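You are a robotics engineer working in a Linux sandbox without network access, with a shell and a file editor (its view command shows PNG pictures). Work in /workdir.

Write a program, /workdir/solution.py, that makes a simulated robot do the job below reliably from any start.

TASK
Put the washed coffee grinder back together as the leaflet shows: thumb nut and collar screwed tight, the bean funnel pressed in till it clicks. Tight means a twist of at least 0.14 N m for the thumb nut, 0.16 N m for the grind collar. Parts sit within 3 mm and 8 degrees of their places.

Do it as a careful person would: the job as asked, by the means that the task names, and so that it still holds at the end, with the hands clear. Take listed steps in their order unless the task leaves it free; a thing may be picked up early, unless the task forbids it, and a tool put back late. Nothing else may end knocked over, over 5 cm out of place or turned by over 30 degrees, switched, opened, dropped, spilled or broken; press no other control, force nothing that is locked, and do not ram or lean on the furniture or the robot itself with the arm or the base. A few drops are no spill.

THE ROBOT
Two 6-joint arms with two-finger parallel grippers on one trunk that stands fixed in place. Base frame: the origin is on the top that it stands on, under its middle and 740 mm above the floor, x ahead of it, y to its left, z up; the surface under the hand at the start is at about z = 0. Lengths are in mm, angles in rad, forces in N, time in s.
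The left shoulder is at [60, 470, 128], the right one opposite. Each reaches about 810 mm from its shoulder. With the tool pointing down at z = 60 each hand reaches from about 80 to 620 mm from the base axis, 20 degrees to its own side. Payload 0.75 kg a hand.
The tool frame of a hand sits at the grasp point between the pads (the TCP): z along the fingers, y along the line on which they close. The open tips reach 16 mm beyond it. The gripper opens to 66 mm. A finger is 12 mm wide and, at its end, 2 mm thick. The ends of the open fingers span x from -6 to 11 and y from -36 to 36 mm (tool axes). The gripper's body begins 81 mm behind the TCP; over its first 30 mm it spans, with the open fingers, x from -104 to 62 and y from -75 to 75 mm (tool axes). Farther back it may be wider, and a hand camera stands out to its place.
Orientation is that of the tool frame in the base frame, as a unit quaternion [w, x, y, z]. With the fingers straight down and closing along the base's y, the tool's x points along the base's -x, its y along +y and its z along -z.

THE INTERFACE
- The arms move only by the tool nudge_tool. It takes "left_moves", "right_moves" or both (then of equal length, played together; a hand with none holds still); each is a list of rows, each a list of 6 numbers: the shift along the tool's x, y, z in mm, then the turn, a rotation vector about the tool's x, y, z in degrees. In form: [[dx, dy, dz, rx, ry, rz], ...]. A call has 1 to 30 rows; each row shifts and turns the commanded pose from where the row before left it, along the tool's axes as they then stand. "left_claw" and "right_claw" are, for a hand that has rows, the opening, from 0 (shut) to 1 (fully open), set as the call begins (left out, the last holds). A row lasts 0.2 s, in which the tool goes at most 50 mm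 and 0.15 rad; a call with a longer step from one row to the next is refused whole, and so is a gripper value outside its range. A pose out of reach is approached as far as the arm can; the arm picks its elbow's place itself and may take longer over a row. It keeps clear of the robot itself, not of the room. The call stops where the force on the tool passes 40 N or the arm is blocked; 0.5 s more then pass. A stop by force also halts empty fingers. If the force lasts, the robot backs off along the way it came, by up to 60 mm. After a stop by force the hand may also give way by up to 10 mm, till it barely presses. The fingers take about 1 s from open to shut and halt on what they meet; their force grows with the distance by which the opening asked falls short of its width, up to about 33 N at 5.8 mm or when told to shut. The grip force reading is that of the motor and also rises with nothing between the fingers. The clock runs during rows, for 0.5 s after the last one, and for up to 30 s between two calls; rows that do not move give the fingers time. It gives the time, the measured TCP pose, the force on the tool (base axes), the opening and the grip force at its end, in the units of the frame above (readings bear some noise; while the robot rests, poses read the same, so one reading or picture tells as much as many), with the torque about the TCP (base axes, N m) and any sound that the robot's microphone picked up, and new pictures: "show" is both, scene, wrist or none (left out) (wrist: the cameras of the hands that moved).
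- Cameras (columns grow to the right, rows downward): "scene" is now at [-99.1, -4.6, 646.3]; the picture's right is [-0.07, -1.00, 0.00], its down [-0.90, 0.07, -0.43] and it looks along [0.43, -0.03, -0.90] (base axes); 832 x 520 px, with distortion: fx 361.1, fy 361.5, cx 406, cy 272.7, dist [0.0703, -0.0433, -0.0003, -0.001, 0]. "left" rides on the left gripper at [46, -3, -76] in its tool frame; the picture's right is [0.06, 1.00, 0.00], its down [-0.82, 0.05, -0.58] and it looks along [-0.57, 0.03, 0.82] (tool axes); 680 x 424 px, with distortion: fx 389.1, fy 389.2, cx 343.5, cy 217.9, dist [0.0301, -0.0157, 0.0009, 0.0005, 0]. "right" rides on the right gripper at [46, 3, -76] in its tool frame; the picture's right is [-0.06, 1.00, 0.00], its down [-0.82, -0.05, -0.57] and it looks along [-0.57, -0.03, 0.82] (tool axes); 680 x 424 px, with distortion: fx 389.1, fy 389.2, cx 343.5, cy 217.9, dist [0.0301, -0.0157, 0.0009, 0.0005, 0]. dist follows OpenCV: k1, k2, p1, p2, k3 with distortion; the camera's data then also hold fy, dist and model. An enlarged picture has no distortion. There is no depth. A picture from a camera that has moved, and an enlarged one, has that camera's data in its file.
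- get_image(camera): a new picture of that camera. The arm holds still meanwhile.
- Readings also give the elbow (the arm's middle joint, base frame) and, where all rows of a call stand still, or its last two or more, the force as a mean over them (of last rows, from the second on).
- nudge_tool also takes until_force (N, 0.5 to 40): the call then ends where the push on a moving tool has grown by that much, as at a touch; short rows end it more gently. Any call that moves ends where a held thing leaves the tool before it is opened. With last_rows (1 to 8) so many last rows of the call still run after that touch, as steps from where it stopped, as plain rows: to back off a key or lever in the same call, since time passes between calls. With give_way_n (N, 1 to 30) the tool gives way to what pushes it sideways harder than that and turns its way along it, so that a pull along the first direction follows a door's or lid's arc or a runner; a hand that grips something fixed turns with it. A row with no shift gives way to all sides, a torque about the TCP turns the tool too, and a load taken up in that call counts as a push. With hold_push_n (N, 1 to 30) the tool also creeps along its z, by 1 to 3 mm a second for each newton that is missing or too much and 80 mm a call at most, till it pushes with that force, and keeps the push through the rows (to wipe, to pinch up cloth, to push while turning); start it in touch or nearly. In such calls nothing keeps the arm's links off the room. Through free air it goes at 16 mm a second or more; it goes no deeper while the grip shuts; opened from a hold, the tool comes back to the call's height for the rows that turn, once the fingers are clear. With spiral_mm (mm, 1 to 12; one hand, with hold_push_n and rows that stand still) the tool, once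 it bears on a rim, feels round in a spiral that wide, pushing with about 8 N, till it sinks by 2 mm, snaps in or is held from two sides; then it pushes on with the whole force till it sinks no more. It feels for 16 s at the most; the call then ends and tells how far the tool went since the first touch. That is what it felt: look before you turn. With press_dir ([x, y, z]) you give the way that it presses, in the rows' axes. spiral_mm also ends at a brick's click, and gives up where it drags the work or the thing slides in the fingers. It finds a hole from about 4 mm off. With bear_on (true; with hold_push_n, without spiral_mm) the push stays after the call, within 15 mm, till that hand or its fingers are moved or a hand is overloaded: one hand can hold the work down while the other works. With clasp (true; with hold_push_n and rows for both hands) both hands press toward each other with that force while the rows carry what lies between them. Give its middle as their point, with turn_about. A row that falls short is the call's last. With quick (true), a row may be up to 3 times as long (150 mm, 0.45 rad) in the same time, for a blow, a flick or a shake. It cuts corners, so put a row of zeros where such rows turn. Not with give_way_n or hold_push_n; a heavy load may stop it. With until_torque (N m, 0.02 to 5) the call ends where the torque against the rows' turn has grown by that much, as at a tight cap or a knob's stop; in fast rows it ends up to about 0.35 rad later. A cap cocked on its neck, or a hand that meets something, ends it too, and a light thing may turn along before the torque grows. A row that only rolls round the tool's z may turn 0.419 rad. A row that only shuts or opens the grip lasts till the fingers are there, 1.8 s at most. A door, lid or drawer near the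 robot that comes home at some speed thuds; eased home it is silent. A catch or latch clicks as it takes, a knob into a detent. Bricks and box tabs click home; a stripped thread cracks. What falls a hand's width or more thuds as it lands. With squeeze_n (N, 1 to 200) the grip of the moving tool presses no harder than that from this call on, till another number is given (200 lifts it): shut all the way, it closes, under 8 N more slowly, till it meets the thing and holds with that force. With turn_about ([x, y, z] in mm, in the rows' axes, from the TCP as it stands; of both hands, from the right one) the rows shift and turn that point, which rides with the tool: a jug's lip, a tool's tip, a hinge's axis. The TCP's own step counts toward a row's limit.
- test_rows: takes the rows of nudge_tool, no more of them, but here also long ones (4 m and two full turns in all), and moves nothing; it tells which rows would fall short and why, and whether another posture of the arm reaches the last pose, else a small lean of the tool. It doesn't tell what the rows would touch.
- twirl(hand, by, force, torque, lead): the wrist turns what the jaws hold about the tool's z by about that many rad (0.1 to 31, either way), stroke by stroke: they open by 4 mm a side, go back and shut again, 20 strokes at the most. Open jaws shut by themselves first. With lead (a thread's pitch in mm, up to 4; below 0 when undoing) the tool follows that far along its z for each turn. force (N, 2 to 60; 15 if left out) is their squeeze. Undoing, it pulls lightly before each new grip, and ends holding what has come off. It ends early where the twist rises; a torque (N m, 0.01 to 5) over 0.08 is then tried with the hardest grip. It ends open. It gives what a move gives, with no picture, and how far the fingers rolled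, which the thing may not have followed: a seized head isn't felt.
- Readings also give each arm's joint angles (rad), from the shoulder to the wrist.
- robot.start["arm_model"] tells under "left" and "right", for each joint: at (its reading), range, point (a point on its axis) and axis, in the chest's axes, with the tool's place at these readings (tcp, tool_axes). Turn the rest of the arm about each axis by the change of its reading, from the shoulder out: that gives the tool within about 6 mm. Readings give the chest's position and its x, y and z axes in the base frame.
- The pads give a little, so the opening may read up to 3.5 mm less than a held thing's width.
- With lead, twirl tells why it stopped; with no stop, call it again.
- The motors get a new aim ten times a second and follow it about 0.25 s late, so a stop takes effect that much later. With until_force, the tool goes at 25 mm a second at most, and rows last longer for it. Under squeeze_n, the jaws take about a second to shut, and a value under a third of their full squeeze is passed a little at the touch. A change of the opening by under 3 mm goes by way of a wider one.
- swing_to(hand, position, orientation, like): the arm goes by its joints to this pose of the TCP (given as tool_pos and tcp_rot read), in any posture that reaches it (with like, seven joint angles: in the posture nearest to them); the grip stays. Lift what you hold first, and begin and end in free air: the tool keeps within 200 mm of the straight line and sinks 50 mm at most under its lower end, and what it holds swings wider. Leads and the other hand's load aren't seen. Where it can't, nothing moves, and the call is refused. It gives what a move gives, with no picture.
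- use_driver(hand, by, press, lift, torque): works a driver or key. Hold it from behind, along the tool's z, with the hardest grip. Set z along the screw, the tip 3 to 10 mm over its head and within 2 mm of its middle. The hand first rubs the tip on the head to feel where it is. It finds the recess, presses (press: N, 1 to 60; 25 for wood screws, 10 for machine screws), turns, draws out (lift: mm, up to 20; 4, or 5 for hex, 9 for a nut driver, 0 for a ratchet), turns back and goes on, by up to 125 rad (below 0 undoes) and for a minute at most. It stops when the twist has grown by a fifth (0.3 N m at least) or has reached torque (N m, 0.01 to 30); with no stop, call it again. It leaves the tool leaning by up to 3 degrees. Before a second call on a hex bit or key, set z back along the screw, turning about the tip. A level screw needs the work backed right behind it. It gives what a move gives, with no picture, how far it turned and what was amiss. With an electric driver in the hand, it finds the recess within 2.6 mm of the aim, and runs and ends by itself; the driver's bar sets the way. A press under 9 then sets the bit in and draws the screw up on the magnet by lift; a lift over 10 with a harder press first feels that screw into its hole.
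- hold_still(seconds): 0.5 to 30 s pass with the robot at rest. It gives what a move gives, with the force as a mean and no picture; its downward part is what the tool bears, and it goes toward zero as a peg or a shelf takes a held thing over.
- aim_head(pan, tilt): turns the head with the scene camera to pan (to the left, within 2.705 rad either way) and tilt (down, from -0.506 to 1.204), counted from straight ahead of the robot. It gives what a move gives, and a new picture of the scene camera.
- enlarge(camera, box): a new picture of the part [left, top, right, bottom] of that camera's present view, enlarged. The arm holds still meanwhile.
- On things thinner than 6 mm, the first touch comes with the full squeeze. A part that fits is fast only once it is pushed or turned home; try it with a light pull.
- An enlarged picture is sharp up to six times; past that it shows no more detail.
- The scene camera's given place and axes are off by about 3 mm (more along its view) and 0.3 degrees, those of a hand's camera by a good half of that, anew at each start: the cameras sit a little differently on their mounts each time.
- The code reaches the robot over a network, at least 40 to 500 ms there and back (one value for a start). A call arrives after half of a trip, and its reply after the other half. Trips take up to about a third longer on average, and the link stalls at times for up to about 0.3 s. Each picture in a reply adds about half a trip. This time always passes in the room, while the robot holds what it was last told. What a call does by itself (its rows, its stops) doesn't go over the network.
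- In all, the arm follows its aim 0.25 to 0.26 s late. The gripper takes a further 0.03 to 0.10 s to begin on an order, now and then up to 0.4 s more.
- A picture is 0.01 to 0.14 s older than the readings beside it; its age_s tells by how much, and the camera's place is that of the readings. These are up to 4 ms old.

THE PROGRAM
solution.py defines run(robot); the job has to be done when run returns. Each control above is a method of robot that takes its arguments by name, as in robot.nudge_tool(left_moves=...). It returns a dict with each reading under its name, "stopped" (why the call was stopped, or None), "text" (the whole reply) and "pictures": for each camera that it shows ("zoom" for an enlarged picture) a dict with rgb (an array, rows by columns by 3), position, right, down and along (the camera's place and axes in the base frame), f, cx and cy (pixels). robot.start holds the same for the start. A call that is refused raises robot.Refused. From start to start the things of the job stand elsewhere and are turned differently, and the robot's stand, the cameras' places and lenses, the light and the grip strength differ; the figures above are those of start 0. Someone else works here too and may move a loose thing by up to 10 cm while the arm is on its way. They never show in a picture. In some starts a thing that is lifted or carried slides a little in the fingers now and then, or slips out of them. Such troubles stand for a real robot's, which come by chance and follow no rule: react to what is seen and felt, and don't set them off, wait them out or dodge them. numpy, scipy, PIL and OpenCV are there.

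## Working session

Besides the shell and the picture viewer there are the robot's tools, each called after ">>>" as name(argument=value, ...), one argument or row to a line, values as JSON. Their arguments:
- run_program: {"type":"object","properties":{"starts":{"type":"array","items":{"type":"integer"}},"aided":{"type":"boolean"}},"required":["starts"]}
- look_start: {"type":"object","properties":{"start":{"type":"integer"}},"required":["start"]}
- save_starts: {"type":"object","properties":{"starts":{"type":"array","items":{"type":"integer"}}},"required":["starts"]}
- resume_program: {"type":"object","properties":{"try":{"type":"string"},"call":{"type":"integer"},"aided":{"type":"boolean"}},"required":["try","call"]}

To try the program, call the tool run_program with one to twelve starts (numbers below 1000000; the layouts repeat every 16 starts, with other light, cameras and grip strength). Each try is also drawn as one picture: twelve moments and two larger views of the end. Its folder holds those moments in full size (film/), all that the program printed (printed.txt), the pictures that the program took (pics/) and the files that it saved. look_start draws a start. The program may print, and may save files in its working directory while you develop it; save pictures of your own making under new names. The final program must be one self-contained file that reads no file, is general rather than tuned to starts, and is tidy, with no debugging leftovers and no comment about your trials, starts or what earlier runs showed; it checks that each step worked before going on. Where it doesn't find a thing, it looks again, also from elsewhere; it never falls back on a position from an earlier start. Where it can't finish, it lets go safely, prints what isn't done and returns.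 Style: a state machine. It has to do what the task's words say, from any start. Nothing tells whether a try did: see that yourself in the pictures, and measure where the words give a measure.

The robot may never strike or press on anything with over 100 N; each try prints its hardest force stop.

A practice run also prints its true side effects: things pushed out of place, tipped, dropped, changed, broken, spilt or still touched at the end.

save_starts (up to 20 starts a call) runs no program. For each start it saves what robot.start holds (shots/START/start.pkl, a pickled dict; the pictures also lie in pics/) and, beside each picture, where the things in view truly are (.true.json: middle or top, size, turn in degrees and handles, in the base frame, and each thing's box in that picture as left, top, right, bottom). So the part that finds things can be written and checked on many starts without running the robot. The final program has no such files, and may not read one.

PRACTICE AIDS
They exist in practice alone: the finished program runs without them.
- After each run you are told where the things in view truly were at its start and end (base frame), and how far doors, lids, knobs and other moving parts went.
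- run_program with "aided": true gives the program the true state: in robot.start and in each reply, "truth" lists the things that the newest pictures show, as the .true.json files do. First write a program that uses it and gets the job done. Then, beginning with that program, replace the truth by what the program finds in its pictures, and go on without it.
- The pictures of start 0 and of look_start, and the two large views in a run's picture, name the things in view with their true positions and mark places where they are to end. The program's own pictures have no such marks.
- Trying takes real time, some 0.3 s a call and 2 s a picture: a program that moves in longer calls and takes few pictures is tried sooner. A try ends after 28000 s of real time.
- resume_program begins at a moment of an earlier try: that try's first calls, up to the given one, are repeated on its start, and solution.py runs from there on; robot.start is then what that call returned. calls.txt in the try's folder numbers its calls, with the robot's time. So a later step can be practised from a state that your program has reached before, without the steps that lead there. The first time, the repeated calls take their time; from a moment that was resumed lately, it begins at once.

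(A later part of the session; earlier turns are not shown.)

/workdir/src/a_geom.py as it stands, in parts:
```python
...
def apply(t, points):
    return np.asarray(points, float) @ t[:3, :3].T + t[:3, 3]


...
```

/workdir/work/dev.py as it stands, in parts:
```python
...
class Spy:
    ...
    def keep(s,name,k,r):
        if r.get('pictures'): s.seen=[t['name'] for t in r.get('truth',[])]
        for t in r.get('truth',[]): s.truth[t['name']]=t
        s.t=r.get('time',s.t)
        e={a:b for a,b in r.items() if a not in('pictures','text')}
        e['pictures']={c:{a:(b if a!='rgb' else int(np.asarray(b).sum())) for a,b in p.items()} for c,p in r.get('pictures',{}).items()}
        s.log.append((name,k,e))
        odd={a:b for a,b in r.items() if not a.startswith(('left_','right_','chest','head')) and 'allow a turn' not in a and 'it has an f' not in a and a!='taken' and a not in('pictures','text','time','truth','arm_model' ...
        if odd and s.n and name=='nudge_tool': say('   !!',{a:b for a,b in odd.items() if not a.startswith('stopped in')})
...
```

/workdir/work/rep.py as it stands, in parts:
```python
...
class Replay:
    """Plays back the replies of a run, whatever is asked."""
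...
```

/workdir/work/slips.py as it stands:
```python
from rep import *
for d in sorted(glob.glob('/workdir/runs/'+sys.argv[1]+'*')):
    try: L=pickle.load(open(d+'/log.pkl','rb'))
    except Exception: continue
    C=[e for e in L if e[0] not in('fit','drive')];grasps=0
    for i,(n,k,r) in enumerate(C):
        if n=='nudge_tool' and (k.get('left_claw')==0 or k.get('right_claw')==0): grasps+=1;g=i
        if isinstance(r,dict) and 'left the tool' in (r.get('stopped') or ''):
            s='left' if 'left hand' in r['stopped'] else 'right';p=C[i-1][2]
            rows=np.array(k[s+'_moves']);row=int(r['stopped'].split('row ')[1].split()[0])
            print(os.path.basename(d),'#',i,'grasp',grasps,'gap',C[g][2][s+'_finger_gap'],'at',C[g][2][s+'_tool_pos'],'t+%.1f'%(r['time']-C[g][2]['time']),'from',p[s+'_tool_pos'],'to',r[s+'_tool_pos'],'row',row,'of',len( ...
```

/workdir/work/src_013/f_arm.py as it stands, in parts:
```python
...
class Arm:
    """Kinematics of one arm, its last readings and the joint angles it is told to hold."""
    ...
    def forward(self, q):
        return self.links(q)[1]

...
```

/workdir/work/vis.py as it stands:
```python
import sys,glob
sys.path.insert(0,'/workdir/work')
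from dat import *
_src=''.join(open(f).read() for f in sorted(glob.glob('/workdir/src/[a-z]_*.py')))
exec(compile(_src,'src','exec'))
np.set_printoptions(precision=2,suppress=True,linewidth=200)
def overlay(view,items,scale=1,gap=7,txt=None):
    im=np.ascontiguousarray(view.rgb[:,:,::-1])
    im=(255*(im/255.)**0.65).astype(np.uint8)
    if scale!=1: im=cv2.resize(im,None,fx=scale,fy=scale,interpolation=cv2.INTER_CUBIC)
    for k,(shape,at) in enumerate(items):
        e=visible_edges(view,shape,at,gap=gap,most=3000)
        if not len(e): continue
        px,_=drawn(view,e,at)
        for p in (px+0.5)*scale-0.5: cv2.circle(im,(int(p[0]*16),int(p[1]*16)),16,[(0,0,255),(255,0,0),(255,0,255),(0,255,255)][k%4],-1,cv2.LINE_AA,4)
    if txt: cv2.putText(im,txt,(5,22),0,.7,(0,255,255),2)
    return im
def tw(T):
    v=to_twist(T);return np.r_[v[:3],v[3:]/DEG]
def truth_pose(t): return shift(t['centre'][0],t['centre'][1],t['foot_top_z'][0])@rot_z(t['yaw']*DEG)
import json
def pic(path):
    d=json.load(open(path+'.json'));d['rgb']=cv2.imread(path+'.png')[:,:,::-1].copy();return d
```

>>> run_program(
  starts=[35,37,38,39,40,41,42,43,44,46],
  aided=true,
)

```text
start 35: the program ran to its end; ended at 916 s after 495 calls; force stops 0; side effects: none; picture: runs/014_start35/film.png
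truly, at the start (base frame, mm): dosing cup middle [339.0, -276.0, 31.0], turned 90.0 degrees; grounds chute middle [297.0, 204.0, 22.0], turned 171.0 degrees; sweeper wheel middle [64.0, 300.0, 5.0], turned -24.0 degrees; cone burr middle [115.0, 201.0, 11.0], turned -6.0 degrees; ring burr middle [403.0, 85.0, 12.0], turned -4.0 degrees; silicone seal middle [218.0, 411.0, 5.0], turned 65.0 degrees; finger guard middle [203.0, -315.0, 28.0], turned -168.0 degrees; funnel lid middle [196.0, -144.0, 16.0], turned -124.0 degrees; thumb nut middle [248.0, 330.0, 7.0], turned -108.0 degrees; grind collar middle [323.0, 301.0, 27.0], turned 125.0 degrees; bean funnel middle [424.0, -127.0, 40.0], turned -120.0 degrees; grinder body middle [225.0, 40.0, 99.0], turned -90.0 degrees; leaflet middle [499.0, 340.0, 133.0], turned -90.0 degrees
truly, at the end (base frame, mm): dosing cup middle [163.0, 40.0, 47.0], turned 67.0 degrees; grounds chute middle [182.0, 41.0, 121.0], turned -90.0 degrees; ring burr middle [260.0, 40.0, 180.0], turned -90.0 degrees; silicone seal middle [261.0, 41.0, 200.0], turned 48.0 degrees; finger guard middle [259.0, 40.0, 252.0], turned -18.0 degrees; funnel lid middle [260.0, 39.0, 293.0], turned -108.0 degrees; thumb nut middle [260.0, 40.0, 193.0], turned -128.0 degrees; grind collar middle [260.0, 40.0, 188.0], turned 87.0 degrees; bean funnel middle [260.0, 40.0, 245.0], turned -101.0 degrees; leaflet middle [499.0, 340.0, 133.0], turned -90.0 degrees
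The dosing cup is in place.
The grounds chute is in place.
The sweeper wheel is in place.
The cone burr is in place.
The thumb nut is in place.
Trouble: the arm was stopped
The ring burr is in place.
The grind collar is in place.
The silicone seal is in place.
The bean funnel is in place.
The finger guard is in place.
The funnel lid is in place.
The grinder is put together.
time 915.9 calls 495

start 37: the program ran to its end; ended at 858 s after 453 calls; force stops 1, the hardest at 40 N; side effects: none; picture: runs/014_start37/film.png
truly, at the start (base frame, mm): dosing cup middle [237.0, -198.0, 31.0], turned 173.0 degrees; grounds chute middle [62.0, 93.0, 22.0], turned -110.0 degrees; sweeper wheel middle [386.0, 349.0, 5.0], turned 84.0 degrees; cone burr middle [231.0, 163.0, 11.0], turned -90.0 degrees; ring burr middle [273.0, 360.0, 12.0], turned -95.0 degrees; silicone seal middle [264.0, 436.0, 5.0], turned -64.0 degrees; finger guard middle [167.0, -294.0, 28.0], turned -40.0 degrees; funnel lid middle [413.0, -288.0, 16.0], turned 124.0 degrees; thumb nut middle [136.0, 358.0, 7.0], turned 17.0 degrees; grind collar middle [289.0, 241.0, 27.0], turned 92.0 degrees; bean funnel middle [358.0, -116.0, 40.0], turned -89.0 degrees; grinder body middle [275.0, 40.0, 99.0], turned -90.0 degrees; leaflet middle [533.0, 333.0, 133.0], turned -89.0 degrees
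truly, at the end (base frame, mm): dosing cup middle [213.0, 41.0, 47.0], turned 129.0 degrees; grounds chute middle [232.0, 39.0, 121.0], turned -90.0 degrees; ring burr middle [309.0, 40.0, 180.0], turned -90.0 degrees; silicone seal middle [311.0, 41.0, 200.0], turned -107.0 degrees; finger guard middle [309.0, 39.0, 252.0], turned 5.0 degrees; funnel lid middle [309.0, 40.0, 293.0], turned 19.0 degrees; thumb nut middle [310.0, 40.0, 193.0], turned -93.0 degrees; grind collar middle [310.0, 40.0, 188.0], turned 68.0 degrees; bean funnel middle [310.0, 40.0, 245.0], turned -102.0 degrees; leaflet middle [533.0, 333.0, 133.0], turned -89.0 degrees
The dosing cup is in place.
The grounds chute is in place.
The sweeper wheel is in place.
The cone burr is in place.
The thumb nut is in place.
Trouble: the arm was stopped
The ring burr is in place.
The grind collar is in place.
The silicone seal is in place.
The bean funnel is in place.
The finger guard is in place.
The funnel lid is in place.
The grinder is put together.
time 857.6 calls 453

start 38: the program ran to its end; ended at 1096 s after 542 calls; force stops 0; side effects: none; picture: runs/014_start38/film.png
truly, at the start (base frame, mm): dosing cup middle [209.0, -197.0, 31.0], turned -97.0 degrees; grounds chute middle [321.0, 90.0, 22.0], turned -80.0 degrees; sweeper wheel middle [213.0, -13.0, 5.0], turned 51.0 degrees; cone burr middle [474.0, 263.0, 11.0], turned -35.0 degrees; ring burr middle [454.0, 333.0, 12.0], turned 103.0 degrees; silicone seal middle [328.0, 206.0, 5.0], turned 16.0 degrees; finger guard middle [570.0, -214.0, 28.0], turned -172.0 degrees; funnel lid middle [447.0, -482.0, 16.0], turned 9.0 degrees; thumb nut middle [175.0, 252.0, 7.0], turned 102.0 degrees; grind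 collar middle [425.0, 74.0, 27.0], turned -33.0 degrees; bean funnel middle [338.0, -289.0, 40.0], turned -75.0 degrees; grinder body middle [375.0, -60.0, 99.0], turned -90.0 degrees
truly, at the end (base frame, mm): dosing cup middle [310.0, -49.0, 47.0], turned -145.0 degrees; grounds chute middle [330.0, -51.0, 121.0], turned -93.0 degrees; ring burr middle [407.0, -56.0, 180.0], turned 86.0 degrees; silicone seal middle [408.0, -55.0, 200.0], turned -62.0 degrees; finger guard middle [409.0, -55.0, 252.0], turned -160.0 degrees; funnel lid middle [409.0, -56.0, 293.0], turned -84.0 degrees; thumb nut middle [408.0, -56.0, 193.0], turned 18.0 degrees; grind collar middle [408.0, -56.0, 188.0], turned 138.0 degrees; bean funnel middle [408.0, -56.0, 245.0], turned -64.0 degrees
The dosing cup is in place.
The grounds chute is in place.
The sweeper wheel is in place.
The cone burr is in place.
The thumb nut is in place.
The ring burr is in place.
The grind collar is in place.
The silicone seal is in place.
The bean funnel is in place.
The finger guard is in place.
The funnel lid is in place.
The grinder is put together.
time 1096.2 calls 542

start 39: the program ran to its end; ended at 1054 s after 515 calls; force stops 0; side effects: none; picture: runs/014_start39/film.png
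truly, at the start (base frame, mm): dosing cup middle [345.0, -241.0, 31.0], turned 33.0 degrees; grounds chute middle [473.0, 176.0, 22.0], turned 104.0 degrees; sweeper wheel middle [493.0, 303.0, 5.0], turned 122.0 degrees; cone burr middle [365.0, 178.0, 11.0], turned -77.0 degrees; ring burr middle [347.0, 86.0, 12.0], turned 33.0 degrees; silicone seal middle [269.0, 332.0, 5.0], turned 71.0 degrees; finger guard middle [200.0, -274.0, 28.0], turned -1.0 degrees; funnel lid middle [330.0, -505.0, 16.0], turned -86.0 degrees; thumb nut middle [395.0, 237.0, 7.0], turned -178.0 degrees; grind collar middle [134.0, 64.0, 27.0], turned 64.0 degrees; bean funnel middle [486.0, -269.0, 40.0], turned -2.0 degrees; grinder body middle [375.0, -60.0, 99.0], turned -90.0 degrees
truly, at the end (base frame, mm): dosing cup middle [313.0, -59.0, 47.0], turned -89.0 degrees; grounds chute middle [332.0, -60.0, 121.0], turned -90.0 degrees; ring burr middle [410.0, -60.0, 180.0], turned 90.0 degrees; silicone seal middle [410.0, -60.0, 200.0], turned 11.0 degrees; finger guard middle [411.0, -61.0, 252.0], turned 120.0 degrees; funnel lid middle [410.0, -59.0, 293.0], turned 94.0 degrees; thumb nut middle [410.0, -60.0, 193.0], turned 113.0 degrees; grind collar middle [410.0, -60.0, 188.0], turned 24.0 degrees; bean funnel middle [410.0, -60.0, 245.0], turned 26.0 degrees
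The dosing cup is in place.
The grounds chute is in place.
The sweeper wheel is in place.
The cone burr is in place.
The thumb nut is in place.
The ring burr is in place.
The grind collar is in place.
The silicone seal is in place.
The bean funnel is in place.
The finger guard is in place.
The funnel lid is in place.
The grinder is put together.
time 1054.3 calls 515

start 40: the program ran to its end; ended at 1103 s after 572 calls; force stops 0; side effects: none; picture: runs/014_start40/film.png
truly, at the start (base frame, mm): dosing cup middle [613.0, -140.0, 31.0], turned 179.0 degrees; grounds chute middle [417.0, 69.0, 22.0], turned 146.0 degrees; sweeper wheel middle [460.0, 210.0, 5.0], turned -127.0 degrees; cone burr middle [189.0, 60.0, 11.0], turned 103.0 degrees; ring burr middle [234.0, 220.0, 12.0], turned 60.0 degrees; silicone seal middle [373.0, 353.0, 5.0], turned 51.0 degrees; finger guard middle [207.0, -270.0, 28.0], turned -78.0 degrees; funnel lid middle [470.0, -462.0, 16.0], turned -147.0 degrees; thumb nut middle [179.0, -27.0, 7.0], turned -162.0 degrees; grind collar middle [307.0, 74.0, 27.0], turned 160.0 degrees; bean funnel middle [441.0, -273.0, 40.0], turned 100.0 degrees; grinder body middle [375.0, -60.0, 99.0], turned -90.0 degrees
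truly, at the end (base frame, mm): dosing cup middle [309.0, -42.0, 47.0], turned 157.0 degrees; grounds chute middle [328.0, -43.0, 121.0], turned -96.0 degrees; ring burr middle [406.0, -52.0, 180.0], turned 85.0 degrees; silicone seal middle [405.0, -51.0, 200.0], turned -16.0 degrees; finger guard middle [405.0, -51.0, 252.0], turned 132.0 degrees; funnel lid middle [405.0, -52.0, 293.0], turned 147.0 degrees; thumb nut middle [405.0, -52.0, 193.0], turned 165.0 degrees; grind collar middle [405.0, -52.0, 188.0], turned 103.0 degrees; bean funnel middle [405.0, -52.0, 245.0], turned 138.0 degrees
The dosing cup is in place.
The grounds chute is in place.
The sweeper wheel is in place.
The cone burr is in place.
The thumb nut is in place.
The ring burr is in place.
Trouble: the grind collar does not sit right
Trouble: the grind collar does not sit right
Trouble: the grind collar does not sit right
Trouble: the grind collar does not sit right
Trouble: the grind collar does not sit right
The grind collar is in place.
The silicone seal is in place.
The bean funnel is in place.
The finger guard is in place.
The funnel lid is in place.
The grinder is put together.
time 1102.6 calls 572

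start 41: the program ran to its end; ended at 1020 s after 515 calls; force stops 0; side effects: none; picture: runs/014_start41/film.png
truly, at the start (base frame, mm): dosing cup middle [195.0, -129.0, 31.0], turned -169.0 degrees; grounds chute middle [181.0, 281.0, 22.0], turned 157.0 degrees; sweeper wheel middle [346.0, 352.0, 5.0], turned 40.0 degrees; cone burr middle [195.0, 390.0, 11.0], turned 105.0 degrees; ring burr middle [260.0, 436.0, 12.0], turned -147.0 degrees; silicone seal middle [272.0, 235.0, 5.0], turned -31.0 degrees; finger guard middle [326.0, -193.0, 28.0], turned -169.0 degrees; funnel lid middle [467.0, -346.0, 16.0], turned -175.0 degrees; thumb nut middle [369.0, 240.0, 7.0], turned 154.0 degrees; grind collar middle [434.0, 360.0, 27.0], turned 44.0 degrees; bean funnel middle [489.0, -75.0, 40.0], turned -13.0 degrees; grinder body middle [325.0, 90.0, 99.0], turned -90.0 degrees; leaflet middle [599.0, 390.0, 133.0], turned -90.0 degrees
truly, at the end (base frame, mm): dosing cup middle [263.0, 91.0, 47.0], turned -110.0 degrees; grounds chute middle [282.0, 90.0, 121.0], turned -90.0 degrees; ring burr middle [360.0, 91.0, 180.0], turned 90.0 degrees; silicone seal middle [361.0, 90.0, 200.0], turned -1.0 degrees; finger guard middle [359.0, 90.0, 252.0], turned -109.0 degrees; funnel lid middle [359.0, 90.0, 293.0], turned -99.0 degrees; thumb nut middle [360.0, 90.0, 193.0], turned 65.0 degrees; grind collar middle [360.0, 90.0, 188.0], turned -8.0 degrees; bean funnel middle [360.0, 90.0, 245.0], turned 78.0 degrees; leaflet middle [599.0, 390.0, 133.0], turned -90.0 degrees
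The dosing cup is in place.
The grounds chute is in place.
The sweeper wheel is in place.
The cone burr is in place.
The thumb nut is in place.
The ring burr is in place.
The grind collar is in place.
The silicone seal is in place.
The bean funnel is in place.
The finger guard is in place.
The funnel lid is in place.
The grinder is put together.
time 1019.9 calls 515

start 42: the program ran to its end; ended at 663 s after 327 calls; force stops 0; side effects: none; picture: runs/014_start42/film.png
truly, at the start (base frame, mm): dosing cup middle [268.0, -103.0, 31.0], turned 152.0 degrees; grounds chute middle [423.0, 232.0, 22.0], turned -26.0 degrees; sweeper wheel middle [437.0, 387.0, 5.0], turned 98.0 degrees; cone burr middle [60.0, 201.0, 11.0], turned -91.0 degrees; ring burr middle [345.0, 221.0, 12.0], turned 77.0 degrees; silicone seal middle [346.0, 365.0, 5.0], turned -52.0 degrees; finger guard middle [140.0, -208.0, 28.0], turned -23.0 degrees; funnel lid middle [379.0, -254.0, 16.0], turned -11.0 degrees; thumb nut middle [230.0, 320.0, 7.0], turned 69.0 degrees; grind collar middle [226.0, 226.0, 27.0], turned -144.0 degrees; bean funnel middle [562.0, -165.0, 40.0], turned 161.0 degrees; grinder body middle [325.0, 40.0, 99.0], turned -90.0 degrees; leaflet middle [584.0, 377.0, 133.0], turned -89.0 degrees
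truly, at the end (base frame, mm): dosing cup middle [263.0, 41.0, 47.0], turned -133.0 degrees; grounds chute middle [282.0, 40.0, 121.0], turned -90.0 degrees; cone burr middle [360.0, 40.0, 175.0], turned -90.0 degrees; ring burr middle [359.0, 39.0, 180.0], turned 91.0 degrees; silicone seal middle [346.0, 365.0, 5.0], turned -52.0 degrees; finger guard middle [140.0, -208.0, 28.0], turned -23.0 degrees; funnel lid middle [379.0, -254.0, 16.0], turned -11.0 degrees; thumb nut middle [360.0, 40.0, 193.0], turned 53.0 degrees; grind collar middle [226.0, 226.0, 27.0], turned -144.0 degrees; bean funnel middle [562.0, -165.0, 40.0], turned 161.0 degrees; leaflet middle [584.0, 377.0, 133.0], turned -89.0 degrees
The dosing cup is in place.
The grounds chute is in place.
The sweeper wheel is in place.
The cone burr is in place.
The thumb nut is in place.
Trouble: the ring burr does not sit right
Trouble: the ring burr does not sit right
Trouble: the ring burr does not sit right
Trouble: the ring burr does not sit right
Trouble: the ring burr does not sit right
Trouble: the ring burr does not sit right
Not done: ring burr, grind collar, silicone seal, bean funnel, finger guard, funnel lid
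time 662.9 calls 327

start 43: the program ran to its end; ended at 857 s after 371 calls; force stops 0; side effects: none; picture: runs/014_start43/film.png
truly, at the start (base frame, mm): dosing cup middle [182.0, -301.0, 31.0], turned -69.0 degrees; grounds chute middle [347.0, 143.0, 22.0], turned -102.0 degrees; sweeper wheel middle [393.0, 76.0, 5.0], turned 109.0 degrees; cone burr middle [140.0, 340.0, 11.0], turned -36.0 degrees; ring burr middle [371.0, 350.0, 12.0], turned 76.0 degrees; silicone seal middle [288.0, 210.0, 5.0], turned 5.0 degrees; finger guard middle [220.0, -398.0, 28.0], turned 42.0 degrees; funnel lid middle [399.0, -406.0, 16.0], turned 117.0 degrees; thumb nut middle [20.0, 141.0, 7.0], turned 2.0 degrees; grind collar middle [189.0, 193.0, 27.0], turned 99.0 degrees; bean funnel middle [465.0, -225.0, 40.0], turned -85.0 degrees; grinder body middle [275.0, -60.0, 99.0], turned -90.0 degrees; leaflet middle [549.0, 240.0, 133.0], turned -90.0 degrees
truly, at the end (base frame, mm): dosing cup middle [212.0, -58.0, 47.0], turned -114.0 degrees; grounds chute middle [231.0, -58.0, 121.0], turned -90.0 degrees; sweeper wheel middle [310.0, -59.0, 160.0], turned 89.0 degrees; cone burr middle [309.0, -60.0, 175.0], turned 90.0 degrees; ring burr middle [307.0, -58.0, 188.0], turned -53.0 degrees; silicone seal middle [288.0, 210.0, 5.0], turned 5.0 degrees; finger guard middle [220.0, -398.0, 28.0], turned 42.0 degrees; funnel lid middle [399.0, -406.0, 16.0], turned 117.0 degrees; thumb nut middle [309.0, -59.0, 193.0], turned -64.0 degrees; grind collar middle [189.0, 193.0, 27.0], turned 99.0 degrees; bean funnel middle [465.0, -225.0, 40.0], turned -85.0 degrees
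The dosing cup is in place.
Trouble: the sweeper wheel is not where it was seen
Trouble: the sweeper wheel is not where it was seen
The grounds chute is in place.
The sweeper wheel is in place.
The cone burr is in place.
The thumb nut is in place.
Trouble: the ring burr does not sit right
Trouble: the ring burr does not sit right
Trouble: the ring burr does not sit right
Trouble: the ring burr does not sit right
Trouble: the ring burr does not sit right
Trouble: the ring burr does not sit right
Not done: ring burr, grind collar, silicone seal, bean funnel, finger guard, funnel lid
time 857.3 calls 371

start 44: the program ran to its end; ended at 1159 s after 594 calls; force stops 0; side effects: none; picture: runs/014_start44/film.png
truly, at the start (base frame, mm): dosing cup middle [107.0, -126.0, 31.0], turned -102.0 degrees; grounds chute middle [360.0, 102.0, 22.0], turned -14.0 degrees; sweeper wheel middle [142.0, 58.0, 5.0], turned 159.0 degrees; cone burr middle [348.0, 335.0, 11.0], turned -151.0 degrees; ring burr middle [434.0, 131.0, 12.0], turned -144.0 degrees; silicone seal middle [153.0, 303.0, 5.0], turned 48.0 degrees; finger guard middle [267.0, -363.0, 28.0], turned 51.0 degrees; funnel lid middle [461.0, -258.0, 16.0], turned 133.0 degrees; thumb nut middle [282.0, 184.0, 7.0], turned 72.0 degrees; grind collar middle [424.0, 304.0, 27.0], turned 82.0 degrees; bean funnel middle [236.0, -213.0, 40.0], turned 108.0 degrees; grinder body middle [325.0, -60.0, 99.0], turned -90.0 degrees; leaflet middle [599.0, 240.0, 133.0], turned -90.0 degrees
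truly, at the end (base frame, mm): dosing cup middle [259.0, -45.0, 47.0], turned -32.0 degrees; grounds chute middle [280.0, -47.0, 121.0], turned -95.0 degrees; ring burr middle [356.0, -55.0, 180.0], turned 85.0 degrees; silicone seal middle [358.0, -54.0, 200.0], turned 113.0 degrees; finger guard middle [358.0, -54.0, 252.0], turned 76.0 degrees; funnel lid middle [358.0, -55.0, 293.0], turned 156.0 degrees; thumb nut middle [357.0, -55.0, 193.0], turned 124.0 degrees; grind collar middle [357.0, -55.0, 188.0], turned 164.0 degrees; bean funnel middle [357.0, -55.0, 245.0], turned 119.0 degrees
The dosing cup is in place.
The grounds chute is in place.
The sweeper wheel is in place.
The cone burr is in place.
The thumb nut is in place.
Trouble: the ring burr is not where it was seen
The ring burr is in place.
The grind collar is in place.
Trouble: the silicone seal does not go in
Trouble: the bean funnel is not where it was seen
The silicone seal is in place.
The bean funnel is in place.
The finger guard is in place.
The funnel lid is in place.
The grinder is put together.
time 1159.0 calls 594

start 46: the program ran to its end; ended at 1038 s after 525 calls; force stops 0; side effects: none; picture: runs/014_start46/film.png
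truly, at the start (base frame, mm): dosing cup middle [170.0, -68.0, 31.0], turned 50.0 degrees; grounds chute middle [401.0, 447.0, 22.0], turned 90.0 degrees; sweeper wheel middle [442.0, 168.0, 5.0], turned -159.0 degrees; cone burr middle [207.0, 270.0, 11.0], turned -57.0 degrees; ring burr middle [291.0, 252.0, 12.0], turned 34.0 degrees; silicone seal middle [176.0, 346.0, 5.0], turned -139.0 degrees; finger guard middle [255.0, -227.0, 28.0], turned 151.0 degrees; funnel lid middle [483.0, -315.0, 16.0], turned 36.0 degrees; thumb nut middle [285.0, 184.0, 7.0], turned -116.0 degrees; grind collar middle [443.0, 261.0, 27.0], turned -169.0 degrees; bean funnel middle [535.0, -135.0, 40.0], turned 124.0 degrees; grinder body middle [375.0, 40.0, 99.0], turned -90.0 degrees
truly, at the end (base frame, mm): dosing cup middle [312.0, 40.0, 47.0], turned 110.0 degrees; grounds chute middle [332.0, 41.0, 121.0], turned -90.0 degrees; ring burr middle [410.0, 40.0, 180.0], turned 89.0 degrees; silicone seal middle [409.0, 40.0, 200.0], turned 114.0 degrees; finger guard middle [410.0, 40.0, 252.0], turned -150.0 degrees; funnel lid middle [410.0, 41.0, 293.0], turned 111.0 degrees; thumb nut middle [410.0, 40.0, 193.0], turned -64.0 degrees; grind collar middle [410.0, 40.0, 188.0], turned 173.0 degrees; bean funnel middle [410.0, 40.0, 245.0], turned 126.0 degrees
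The dosing cup is in place.
Trouble: the grounds chute is not where it was seen
The grounds chute is in place.
The sweeper wheel is in place.
The cone burr is in place.
The thumb nut is in place.
The ring burr is in place.
The grind collar is in place.
The silicone seal is in place.
The bean funnel is in place.
The finger guard is in place.
The funnel lid is in place.
The grinder is put together.
time 1038.1 calls 525
```

```bash
cd /workdir; python work/slips.py 014; for s in 35 37 38 39 40 41 42 43 44 46; do echo "== $s"; grep -E "TROUBLE|!!" runs/014_start$s/trace.txt | grep -v "twist against\|torque against" | cut -c1-200 | head -20; done
```

```text
== 35
#218 413s    !! {'stopped': 'stopped in row 14 (left hand): the torque grew by the amount asked; the commanded pose is now the measured one'}
#242 466s    !! {'right hand out of reach, approached as far as the arm can': "row 2 (row 2: the arm would meet the robot's body; short by 7.0 mm and 0.0 rad)"}
#242 466s TROUBLE set_down the arm was stopped
#349 674s    !! {'stopped': 'stopped in row 8 (left hand): the torque grew by the amount asked; the commanded pose is now the measured one'}
#416 782s    !! {'heard': 'snap'}
#487 902s    !! {'heard': 'pop'}
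#489 905s    !! {'heard': 'snap'}
== 37
#201 396s    !! {'stopped': 'stopped in row 15 (left hand): the torque grew by the amount asked; the commanded pose is now the measured one'}
#234 457s    !! {'stopped': 'stopped in row 5 (left hand): the force on the tool passed its limit at 40 N (the readings are from after the stop); the commanded pose is now the measured one', 'stops so
#234 457s TROUBLE align the arm was stopped
#235 458s    !! {'stops so far': '1, the hardest at 40 N'}
#236 460s    !! {'stops so far': '1, the hardest at 40 N'}
#237 462s    !! {'stops so far': '1, the hardest at 40 N'}
#238 463s    !! {'stops so far': '1, the hardest at 40 N'}
#239 469s    !! {'stops so far': '1, the hardest at 40 N'}
#247 481s    !! {'stops so far': '1, the hardest at 40 N'}
#248 484s    !! {'stops so far': '1, the hardest at 40 N'}
#249 484s    !! {'stops so far': '1, the hardest at 40 N'}
#250 486s    !! {'stops so far': '1, the hardest at 40 N'}
#251 487s    !! {'stops so far': '1, the hardest at 40 N'}
#252 489s    !! {'stops so far': '1, the hardest at 40 N'}
#253 490s    !! {'stops so far': '1, the hardest at 40 N'}
#254 492s    !! {'stops so far': '1, the hardest at 40 N'}
#255 494s    !! {'stops so far': '1, the hardest at 40 N'}
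#256 494s    !! {'stops so far': '1, the hardest at 40 N'}
#257 500s    !! {'stops so far': '1, the hardest at 40 N'}
#258 501s    !! {'stops so far': '1, the hardest at 40 N'}
== 38
#250 516s    !! {'stopped': 'stopped in row 14 (right hand): the torque grew by the amount asked; the commanded pose is now the measured one'}
#383 812s    !! {'stopped': 'stopped in row 9 (right hand): the torque grew by the amount asked; the commanded pose is now the measured one'}
#470 970s    !! {'heard': 'snap'}
== 39
#283 606s    !! {'stopped': 'stopped in row 13 (right hand): the torque grew by the amount asked; the commanded pose is now the measured one'}
#373 795s    !! {'stopped': 'stopped in row 9 (right hand): the torque grew by the amount asked; the commanded pose is now the measured one'}
#450 935s    !! {'heard': 'snap'}
== 40
#251 509s    !! {'stopped': 'stopped in row 15 (right hand): the torque grew by the amount asked; the commanded pose is now the measured one'}
#361 733s    !! {'stopped': 'stopped in row 9 (right hand): the torque grew by the amount asked; the commanded pose is now the measured one'}
#372 748s TROUBLE reseat the grind collar does not sit right
#385 780s TROUBLE reseat the grind collar does not sit right
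#398 804s TROUBLE reseat the grind collar does not sit right
#411 825s TROUBLE reseat the grind collar does not sit right
#424 846s TROUBLE reseat the grind collar does not sit right
#506 987s    !! {'heard': 'snap'}
== 41
#210 432s    !! {'stopped': 'stopped in row 14 (left hand): the torque grew by the amount asked; the commanded pose is now the measured one'}
#319 642s    !! {'stopped': 'stopped in row 9 (left hand): the torque grew by the amount asked; the commanded pose is now the measured one'}
#401 806s    !! {'heard': 'snap'}
== 42
#215 430s    !! {'stopped': 'stopped in row 16 (left hand): the torque grew by the amount asked; the commanded pose is now the measured one'}
#258 515s TROUBLE reseat the ring burr does not sit right
#272 544s TROUBLE reseat the ring burr does not sit right
#285 573s TROUBLE reseat the ring burr does not sit right
#298 601s TROUBLE reseat the ring burr does not sit right
#311 628s TROUBLE reseat the ring burr does not sit right
#324 655s TROUBLE reseat the ring burr does not sit right
== 43
#47 137s TROUBLE approach the sweeper wheel is not where it was seen
#59 179s TROUBLE approach the sweeper wheel is not where it was seen
#267 622s    !! {'stopped': 'stopped in row 16 (right hand): the torque grew by the amount asked; the commanded pose is now the measured one'}
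#302 706s TROUBLE reseat the ring burr does not sit right
#316 741s TROUBLE reseat the ring burr does not sit right
#329 770s TROUBLE reseat the ring burr does not sit right
#342 799s TROUBLE reseat the ring burr does not sit right
#355 823s TROUBLE reseat the ring burr does not sit right
#368 848s TROUBLE reseat the ring burr does not sit right
== 44
#263 518s    !! {'stopped': 'stopped in row 3 (right hand): the torque grew by the amount asked; the commanded pose is now the measured one'}
#278 553s TROUBLE hover the ring burr is not where it was seen
#380 755s    !! {'stopped': 'stopped in row 10 (right hand): the torque grew by the amount asked; the commanded pose is now the measured one'}
#389 766s    !! {'stopped': 'stopped in row 3 (right hand): the torque grew by the amount asked; the commanded pose is now the measured one'}
#458 935s TROUBLE blocked the silicone seal does not go in
#477 974s TROUBLE approach the bean funnel is not where it was seen
#532 1062s    !! {'heard': 'snap'}
== 46
#59 135s TROUBLE hover the grounds chute is not where it was seen
#241 504s    !! {'stopped': 'stopped in row 12 (left hand): the torque grew by the amount asked; the commanded pose is now the measured one'}
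#339 701s    !! {'stopped': 'stopped in row 10 (left hand): the torque grew by the amount asked; the commanded pose is now the measured one'}
#403 824s    !! {'heard': 'snap'}
```

```bash
cd /workdir && sed -i "s/and a!='taken'/and a not in('taken','stops so far')/" work/dev.py; awk '/===== ring burr/,0' runs/014_start42/trace.txt | cut -c1-170 | head -75
```

```text
#222 439s ===== ring burr left at [339.7 223.5] lean 8 skew [0. 0. 0.] rest None
#222 439s -- approach
#223 442s    gap 61.8 -> 61.2 0.1
#226 452s    fit ring burr  0.70 n121 s0 [ 0.5 -0.  -0.9  0.   0.   0. ]
#226 452s    fit ring burr wide 0.70 n121 s0 [ 0.5 -0.  -1.   0.1  0.1  0.1]
#226 452s    fit ring burr  0.77 n122 s0 [ 0.  -0.  -0.1 -0.   0.  -0.2]
#226 452s    fit grind collar  0.81 n37 s0 [-0.   0.3  0.1  0.   0.  -0.1]
#226 452s    fit silicone seal  0.00 n0 s0 [ 0.  0.  0. -0.  0.  0.]
#226 452s ===== ring burr left at [339.7 223.5] lean 8 skew [0. 0. 0.] rest None
#226 452s -- hover
#228 458s    fit ring burr  0.71 n218 s0 [-0.5 -0.7  0.8  0.  -0.  -0.4]
#228 458s    fit ring burr wide 0.71 n218 s0 [-0.5 -0.7  0.8  0.  -0.  -0.4]
#228 458s -- take
#237 472s    gap 0 -> 41.6 30.7
#239 475s    fit ring burr  0.76 n244 s0 [ 0.2 -0.   0.4  0.1  0.   0.1]
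#239 475s    fit ring burr wide 0.76 n244 s0 [ 0.2 -0.   0.4  0.2 -0.   0.2]
#239 475s -- carry
#240 481s -- align
#241 482s    fit ring burr  0.78 n246 s0 [ 0.1  0.   0.1  0.  -0.1 -0. ]
#241 482s    fit ring burr wide 0.79 n247 s0 [ 0.1  0.1  0.2  0.1 -0.2 -1.1]
#241 482s    fit grinder body  0.79 n109 s0 [-0.2  0.   0.4  0.  -0.   0. ]
#241 482s    sighted [  6.6   3.9 211. ] doubt 0.43
#241 482s    TRUTH ring burr [5.9 4. ] [211.0, 234.0] yaw 90.0 tilt 0 | body [325.0, 40.0, 99.0] -90.0 0
#244 489s    fit ring burr  0.51 n247 s1 [ 0.1  0.3  0.   0.2 -0.1 -0. ]
#244 489s    fit ring burr wide 0.76 n245 s0 [ 0.5  0.7  0.5  2.4 -1.7  0. ]
#244 489s    fit grinder body  0.78 n113 s1 [-0.3 -0.4 -0.3 -0.   0.1 -0. ]
#244 489s    sighted [  5.5   1.8 200.2] doubt 0.38
#244 489s    TRUTH ring burr [5.9 2. ] [200.0, 223.0] yaw 90.0 tilt 1 | body [325.0, 40.0, 99.0] -90.0 0
#252 504s    aligned [ -2.6  -0.7 175.7]
#252 504s -- insert
#253 507s    push 2 [ -1.8  -1.2 171.3] F [8.9, -13.2, 4.2] M [0.25, 0.06, 0.03] gap 41.6
#254 509s    push 2 [ -1.7  -1.2 171.1] F [2.4, -3.9, 7.8] M [0.16, 0.11, 0.03] gap 41.6
#254 509s -- let_go
#255 511s    push 2 [ -2.   -1.4 171.4] F [8.7, -11.0, 1.5] M [0.07, -0.05, -0.03] gap 41.6
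#256 512s    gap 50.8 -> 50.8 0.3
#257 514s -- check
#258 515s    fit grinder body  0.72 n207 s0 [ 0.   0.5 -0.   0.   0.  -0. ]
#258 515s    fit ring burr  0.36 n138 s1 [-0.2  0.3 -0.7 -0.4 -0.1  0. ]
#258 515s    fit ring burr wide 0.79 n153 s4 [ -0.4  -0.8   1.1 -10.1   0.3   0.3]
#258 515s    seated ring burr [ 0.8 -0.3  1.1] tilt 10.1
#258 515s    TRUTH ring burr [-1.1 -1. ] [164.0, 195.0] yaw 91.0 tilt 11 | body [325.0, 40.0, 99.0] -90.0 0
#258 515s -- reseat
#258 515s TROUBLE reseat the ring burr does not sit right
#258 515s    TRUTH ring burr [-1.1 -1. ] [164.0, 195.0] yaw 91.0 tilt 11 | body [325.0, 40.0, 99.0] -90.0 0
#258 515s -- recover
#259 517s    gap 50.8 -> 50.4 0.1
#260 519s -- choose
#260 519s -- survey
#268 525s    fit grinder body  0.83 n491 s0 [ 0.3 -0.2 -0.  -0.   0.   0. ]
#268 525s    fit ring burr  0.89 n68 s0 [-0.1  0.  -0.1 -0.2 -0.   0. ]
#268 525s    fit grind collar  0.79 n140 s0 [-0.  -0.   0.1  0.   0.  -0. ]
#268 525s    fit silicone seal  0.98 n75 s0 [-0.  0. -0. -0. -0.  0.]
#268 525s    fit bean funnel  0.55 n364 s0 [ 0.1 -0.  -0.1 -0.   0.  -0. ]
#268 525s    fit finger guard  0.81 n164 s0 [-0.  0.  0. -0. -0.  0.]
#268 525s    fit funnel lid  0.77 n114 s0 [ 0.  -0.  -0.1  0.   0.  -0. ]
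#268 525s    missing [] True
#268 525s -- calibrate
#268 525s -- seek
#268 525s -- choose
#268 525s -- inspect
#269 538s    gap 66.0 -> 65.5 0.0
#271 543s -- check
#272 544s    fit grinder body  0.82 n248 s0 [ 0.4 -0.3 -0.2 -0.  -0.  -0. ]
#272 544s    fit thumb nut  0.77 n59 s0 [-0.   0.1 -0.3  0.   0.1  0. ]
#272 544s    fit cone burr  0.49 n2 s0 [ 0.  0. -0.  0.  0.  0.]
#272 544s    fit ring burr  0.79 n92 s0 [-0.   0.   0.1 -0.1  0.   0. ]
#272 544s    fit ring burr wide 0.82 n93 s0 [ 0.2 -0.2  0.6 -1.3 -0.3  0.6]
#272 544s    seated ring burr [ 0.8 -0.4  1.1] tilt 10.2
#272 544s    TRUTH ring burr [-1.1 -1. ] [164.0, 195.0] yaw 91.0 tilt 11 | body [325.0, 40.0, 99.0] -90.0 0
#272 544s -- reseat
#272 544s TROUBLE reseat the ring burr does not sit right
#272 544s    TRUTH ring burr [-1.1 -1. ] [164.0, 195.0] yaw 91.0 tilt 11 | body [325.0, 40.0, 99.0] -90.0 0
#272 544s -- recover
#273 546s    gap 65.5 -> 65.5 0.0
#274 549s -- choose
```

```bash
cd /workdir && awk '/===== ring burr/,0' runs/014_start43/trace.txt | cut -c1-170 | head -50
```

```text
#274 637s ===== ring burr left at [371.8 351.1] lean 24 skew [0. 0. 0.] rest None
#274 637s -- approach
#275 639s    gap 61.8 -> 61.9 0.0
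#277 644s    fit ring burr  0.70 n130 s3 [-4.  -2.7  0.4 -0.4  0.4 -0.1]
#277 644s    fit ring burr wide 0.71 n130 s1 [-3.9 -2.6  0.5 -0.1 -0.  -0. ]
#277 644s    fit ring burr  0.79 n129 s0 [ 0.   0.   0.1 -0.  -0.  -0.5]
#277 644s    fit silicone seal  0.83 n76 s1 [ 0.4  0.2 -0.6  0.1 -0.1  0. ]
#277 644s ===== ring burr left at [371.1 350.7] lean 24 skew [0. 0. 0.] rest None
#277 644s -- hover
#279 649s    fit ring burr  0.68 n200 s0 [ 0.7 -0.3  0.3 -0.3 -0.1 -0.1]
#279 649s    fit ring burr wide 0.68 n199 s0 [ 0.7 -0.3  0.4 -0.2 -0.1 -0.1]
#279 649s -- take
#281 654s    gap 0 -> 42.9 22.5
#283 656s    fit ring burr  0.75 n238 s0 [ 0.3 -0.1  0.4 -0.2 -0.3  0.2]
#283 656s    fit ring burr wide 0.75 n238 s0 [ 0.4 -0.1  0.4 -0.2 -0.3  0.3]
#283 656s -- carry
#284 663s -- align
#285 664s    fit ring burr  0.69 n240 s0 [ 0.2  0.1  0.1  0.  -0.1  0. ]
#285 664s    fit ring burr wide 0.75 n244 s0 [ 0.8  0.4  0.6  0.1 -0.3 -0.3]
#285 664s    fit grinder body  0.72 n119 s1 [ 2.6  2.   0.1  0.1 -0.   0.3]
#285 664s    fit thumb nut  0.17 n13 s0 [ 0. -0.  0.  0. -0. -0.]
#285 664s    fit cone burr  0.68 n10 s0 [-0. -0. -0. -0.  0. -0.]
#286 664s    fit grinder body  0.77 n319 s0 [-0.3  0.1 -0.  -0.  -0.  -0.1]
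#286 664s    fit thumb nut  0.77 n13 s0 [ 0.  -0.   0.1  0.   0.   0. ]
#286 664s    fit cone burr  0.80 n19 s0 [ 0.1  0.  -0.   0.  -0.   0. ]
#286 664s    fit ring burr  0.74 n40 s1 [ 0.5 -0.   0.3  0.1 -0.   0. ]
#286 664s    sighted [ -3.8  -1.5 209.2] doubt 0.52
#286 664s    TRUTH ring burr [-4.1 -1. ] [209.0, 233.0] yaw 89.0 tilt 1 | body [275.0, -60.0, 99.0] -90.0 0
#289 672s    fit ring burr  0.74 n228 s0 [-0.1  0.  -0.   0.   0.   0.1]
#289 672s    fit ring burr wide 0.76 n228 s0 [-0.1 -0.  -0.1  0.   0.1  0.4]
#289 672s    fit ring burr  0.73 n222 s0 [ 0.   0.   0.   0.  -0.  -0.2]
#289 672s    fit grinder body  0.70 n160 s4 [ 0.6 -0.7 -1.1  0.1  0.   0.2]
#289 672s    sighted [ -0.6   1.3 185.5] doubt 0.43
#289 672s    TRUTH ring burr [-0.1  1. ] [185.0, 208.0] yaw 90.0 tilt 0 | body [275.0, -60.0, 99.0] -90.0 0
#297 692s    aligned [  1.8  20.9 171. ]
#297 692s -- insert
#298 694s    push 3 [  1.8  13.8 167.6] F [11.2, -5.8, 11.3] M [-0.61, -0.37, 0.23] gap 41.8
#298 694s -- let_go
#299 697s    push 2 [  1.8  15.1 168.1] F [9.9, -5.8, 4.0] M [-0.66, -0.24, 0.18] gap 41.8
#300 702s    gap 50.8 -> 55.9 10.6
#301 705s -- check
#302 706s    fit grinder body  0.61 n148 s1 [-0.8 -0.6  0.6 -0.2 -0.1 -0.3]
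#302 706s    fit ring burr  0.16 n122 s2 [-0.2 -0.6 -0.4  0.6  0.  -1. ]
#302 706s    fit ring burr wide 0.70 n238 s6 [ 2.8  2.8 12.2  0.6  1.1  1.3]
#302 706s    seated ring burr [-2.8  2.8 12.1] tilt 1.3
#302 706s    TRUTH ring burr [-2.1  3. ] [179.0, 203.0] yaw 29.0 tilt 1 | body [274.0, -59.0, 99.0] -90.0 0
#302 706s -- reseat
#302 706s TROUBLE reseat the ring burr does not sit right
#302 706s    TRUTH ring burr [-2.1  3. ] [179.0, 203.0] yaw 29.0 tilt 1 | body [274.0, -59.0, 99.0] -90.0 0
#302 706s -- recover
```

```bash
cd /workdir/work && cat > drv.py <<'E'
from rep import *
R=Replay(sys.argv[1]);a,b=int(sys.argv[2]),int(sys.argv[3]);n=-1
arms={s:Arm(s,R.start) for s in('left','right')}
np.set_printoptions(precision=1,suppress=True,linewidth=200)
for e in R.full:
    if e[0] not in('fit','drive'): n+=1;r=e[2]
    if e[0]=='drive' and a<=n<=b:
        d=e[1];A=arms[d['side']];P=lambda q:apply(A.forward(q),(0,0,11))
        print(n,'t%.0f'%r['time'],'want',P(d['goal'])-P(d['q0']),'miss',P(d['q'])-P(d['goal']),'dq',(d['q']-d['goal'])*1e3,'aim-q',(d['aim']-d['q'])*1e3,'F',np.array(r[d['side']+'_ft_force']),'' if d['free'] else 'push')
E
python drv.py 014_start43 283 300; echo; python drv.py 014_start42 240 255;echo;  python drv.py 014_start37 226 235; grep -A3 "^#23[0-4] " ../runs/014_start37/trace.txt | grep -E "sighted|TRUTH"
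```

```text
284 t663 want [ -61.4 -415.9  190. ] miss [-1.2 -1.1 -6.7] dq [ 4.7 10.8  0.6 -6.1  2.7 -5.5] aim-q [  0.1 -12.6  -0.6   7.7  -3.7   4.6] F [-7.5 16.6 -9.2] 
287 t670 want [  3.6   1.7 -23. ] miss [ 2.5  0.9 -5.1] dq [-4.7 10.9 -5.3  0.8  7.  -9.3] aim-q [  2.3 -41.4  12.8   5.7 -13.3  12.7] F [  7.7 -18.8   4.9] 
288 t671 want [-2.5 -0.9  5.1] miss [ 0.2  0.6 -1.7] dq [-0.9  2.7 -0.7  0.7  3.9  5. ] aim-q [  5.  -40.5  11.8   5.2 -15.    4.6] F [  8.3 -18.7   5.5] 
290 t680 want [-15.2  15.4 -17.5] miss [11.6 -1.7 12.5] dq [-15.8 -34.6  28.8  -5.6 -49.8  -3.4] aim-q [ 16.9  15.8 -25.5  14.1  40.5   8.2] F [ 2.3 -4.8  4. ] 
291 t682 want [-11.6   1.7 -12.5] miss [12.1  1.5  7.5] dq [-19.3 -30.9  37.1  -5.6 -38.7 -22.7] aim-q [ 36.4  39.8 -56.8  18.6  69.3  30.2] F [ 6.1 -6.9  7.8] 
292 t683 want [-12.1  -1.5  -7.5] miss [12.3  2.7  7.8] dq [-20.6 -30.9  35.5  -5.5 -33.3 -22.1] aim-q [ 45.2  51.7 -69.6  20.6  78.9  41.4] F [ 9.8 -9.5  9.8] 
293 t685 want [-12.3  -2.7  -7.8] miss [12.3  3.5  7.9] dq [-20.9 -42.9  58.8  -7.5 -41.7 -22.2] aim-q [  53.    74.9 -105.7   24.6   99.3   49.5] F [ 11.9 -10.1  12.2] 
294 t687 want [-12.3  -3.5  -7.9] miss [12.3  4.4  7.9] dq [-21.6 -37.   46.7  -6.5 -31.7 -17.2] aim-q [  61.9   86.1 -117.    26.6  105.8   53.3] F [12.4 -9.  11.8] 
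295 t688 want [-12.3  -4.4  -7.9] miss [12.3  5.8 -0.8] dq [-21.1 -24.3  49.9 -11.1 -22.9  -8.1] aim-q [  69.5   87.2 -137.6   33.6  108.9   50.7] F [12.3 -8.9  7.7] 
296 t690 want [-12.3  -5.8   0.8] miss [12.3  6.5 -1.5] dq [-21.2  -5.9  14.4 -10.6  -2.8   4.6] aim-q [  77.5   77.9 -120.9   37.3   97.3   38. ] F [11.2 -4.2  8.2] 
297 t692 want [-12.3  -6.5   1.5] miss [12.3  5.2 -2.4] dq [-20.4  -9.4  25.7 -10.  -13.2   3.5] aim-q [  85.7   83.9 -138.2   41.2  105.8   37.2] F [12.7 -5.3  7.3] 
298 t694 want [-9.6 -9.3 -8.9] miss [9.3 2.7 5.6] dq [-16.8 -20.   21.9  -0.7 -19.4  -1.7] aim-q [  89.7   98.  -144.    35.6  116.9   41. ] F [11.2 -5.8 11.3] push
299 t697 want [ 0. -0.  0.] miss [0.1 1.2 0.5] dq [ -0.9   3.8 -10.1  -0.1   9.8   5.5] aim-q [  70.3   54.2 -104.    32.1   87.7   33.8] F [ 9.9 -5.8  4. ] push

240 t481 want [  15.5 -183.2  187.1] miss [ 6.4  3.9 -3.8] dq [-13.3   7.2  -0.2  -1.8   1.6 -11.8] aim-q [  0.9  18.1 -30.    2.7   1.4 -28. ] F [-7.5 12.1 -5.8] 
242 t486 want [ -6.7  -3.9 -24.8] miss [ 6.8  1.5 15.3] dq [ -9.4 -11.2 -27.9  -7.    3.6  -4.2] aim-q [  7.6  10.7   5.9   9.4  -1.9 -26.2] F [ 8.6 -9.7 14. ] 
243 t488 want [ -6.8  -1.5 -15.3] miss [ 5.9  1.5 13.8] dq [-10.1 -12.4 -21.5  -1.7   1.1  -4.2] aim-q [ 14.2  38.8  16.8  11.2  -1.6 -23.5] F [ 5.  -2.6 21.1] 
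245 t492 want [ -6.1  -1.9 -17.9] miss [ 5.8  2.2 18.3] dq [ -9.8 -24.3 -14.3  -3.9  -5.1   4.6] aim-q [ 17.5  35.3  17.4  11.2   4.1 -30.8] F [ 8.2 -6.5 21.8] 
246 t494 want [ -5.8  -2.2 -18.3] miss [ -0.2   0.2 -12.6] dq [ 0.6 17.6  9.7 -1.2 -1.5  5.7] aim-q [ 12.7  27.2   1.6  13.5   6.7 -37.6] F [ 3.3 -1.4 10.4] 
247 t496 want [ 0.2 -0.2 12.6] miss [ -0.7   0.1 -11.7] dq [ 1.1 22.2 -1.6 -0.2 10.5  2.3] aim-q [ 11.9  -5.    0.7  13.   -4.7 -36.7] F [ 4.  -0.5  0. ] 
248 t497 want [ 0.7 -0.1 11.7] miss [ -0.2   0.  -12.8] dq [-0.  24.7 -2.3  1.  10.2  6.7] aim-q [  9.2 -15.8   9.9  11.9 -11.5 -41.9] F [  8.5 -11.9   3.7] 
249 t499 want [ 0.2 -0.  12.8] miss [ -0.3   0.1 -12.7] dq [ 0.1 21.4  3.1  0.8  5.2  5.4] aim-q [  9.2 -21.4   5.4  11.7 -10.1 -43. ] F [ 10.5 -13.1   1.8] 
250 t501 want [ 0.3 -0.1 12.7] miss [-2.4 -0.6 -8.7] dq [ 3.8 12.8  5.   1.4  3.7 -5.3] aim-q [  5.4 -20.5  -5.6  10.8 -10.6 -34.2] F [ 1.8 -0.5 -4.8] 
251 t503 want [2.4 0.6 8.7] miss [-2.5 -1.8 -6.7] dq [ 5.2  9.7  4.6  1.7 -0.9 -6.2] aim-q [  2.6 -22.2  -7.1   7.2  -7.3 -28.3] F [  8.1 -10.3  -0.4] 
252 t504 want [2.5 1.8 6.7] miss [-2.6 -0.9 -6.5] dq [ 5.   7.3  7.6  0.1 -0.9 -5.1] aim-q [  0.9 -23.3 -11.8   8.2  -3.8 -27.2] F [ 4.5 -4.  -5.2] 
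253 t507 want [ 2.6  0.9 -6.8] miss [-1.9 -1.2  2.7] dq [ 3.9 -3.  -3.7  0.7  3.  -5.1] aim-q [  0.2 -15.6   4.9   7.6 -10.6 -25.3] F [  8.9 -13.2   4.2] push
254 t509 want [ 1.9  1.2 -3.4] miss [-1.8 -1.1  3.2] dq [ 3.8 -6.1  0.5  0.7 -1.7 -0.4] aim-q [  0.4   7.6   0.7   7.6  -5.9 -30.1] F [ 2.4 -3.9  7.8] push
255 t511 want [0. 0. 0.] miss [-0.3 -0.2  0.3] dq [ 1.  -0.6  0.  -0.9 -0.1  2.9] aim-q [  6.6 -18.    1.1   9.2  -7.5 -33.4] F [  8.7 -11.    1.5] push

226 t438 want [-0.1 -0.4 30.1] miss [-0.9  1.3 -0.3] dq [-0.5 -3.   3.5 -4.6  0.9 -0.1] aim-q [-16.6  17.6 -29.5 -10.1  -8.  -18.2] F [ 0.1 -1.1 -6.4] 
228 t445 want [  37.4 -320.7  183.5] miss [ 8.  -1.7 -8.2] dq [ -9.1  28.8 -19.3  -7.4   0.6  -4.1] aim-q [ -4.3   7.7  -8.8  -4.4  -8.3 -14.1] F [-7.3 13.1 -6.1] 
230 t449 want [ -7.8   2.9 -19.2] miss [ 6.4 -1.  15.2] dq [ -8.7 -14.8 -22.6  -3.4  -6.4  -0.4] aim-q [  2.5   8.2  17.9   0.3  -5.  -14.5] F [  8.5 -11.9  15. ] 
231 t451 want [ -6.4   1.  -15.2] miss [ 6.4 -1.  13.8] dq [ -8.6 -17.3 -13.9  -3.7 -14.5  10. ] aim-q [  7.7  39.7  22.9   2.7  10.2 -24.7] F [ 6.  -6.2 21.2] 
233 t455 want [ -6.6   0.9 -18.2] miss [ 5.6 -0.4 17.8] dq [ -8.1 -25.  -13.2  -3.2 -12.6  14. ] aim-q [ 10.4  33.9  27.4   0.8  10.5 -35.4] F [  9.  -12.5  23.6] 
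234 t457 want [ -5.6   0.4 -17.8] miss [ -0.5   1.1 -11. ] dq [ 2.2 18.3  4.8 -5.6  7.   3.7] aim-q [0. 0. 0. 0. 0. 0.] F [-1.6  3.4 -2.1] 
235 t458 want [ 0.  0. -0.] miss [0.1 0.  0.1] dq [-0.1 -0.1 -0.2 -0.  -0.  -0.1] aim-q [0.1 0.1 0.2 0.  0.  0.1] F [-1.5  3.4 -2.2] push
#232 452s    sighted [  6.2  -0.8 200.3] doubt 0.41
#232 452s    TRUTH ring burr [ 5.9 -1. ] [199.0, 224.0] yaw -88.0 tilt 1 | body [275.0, 40.0, 99.0] -90.0 0
#234 457s    TRUTH ring burr [0.9 0. ] [168.0, 205.0] yaw -91.0 tilt 12 | body [275.0, 40.0, 99.0] -90.0 0
```

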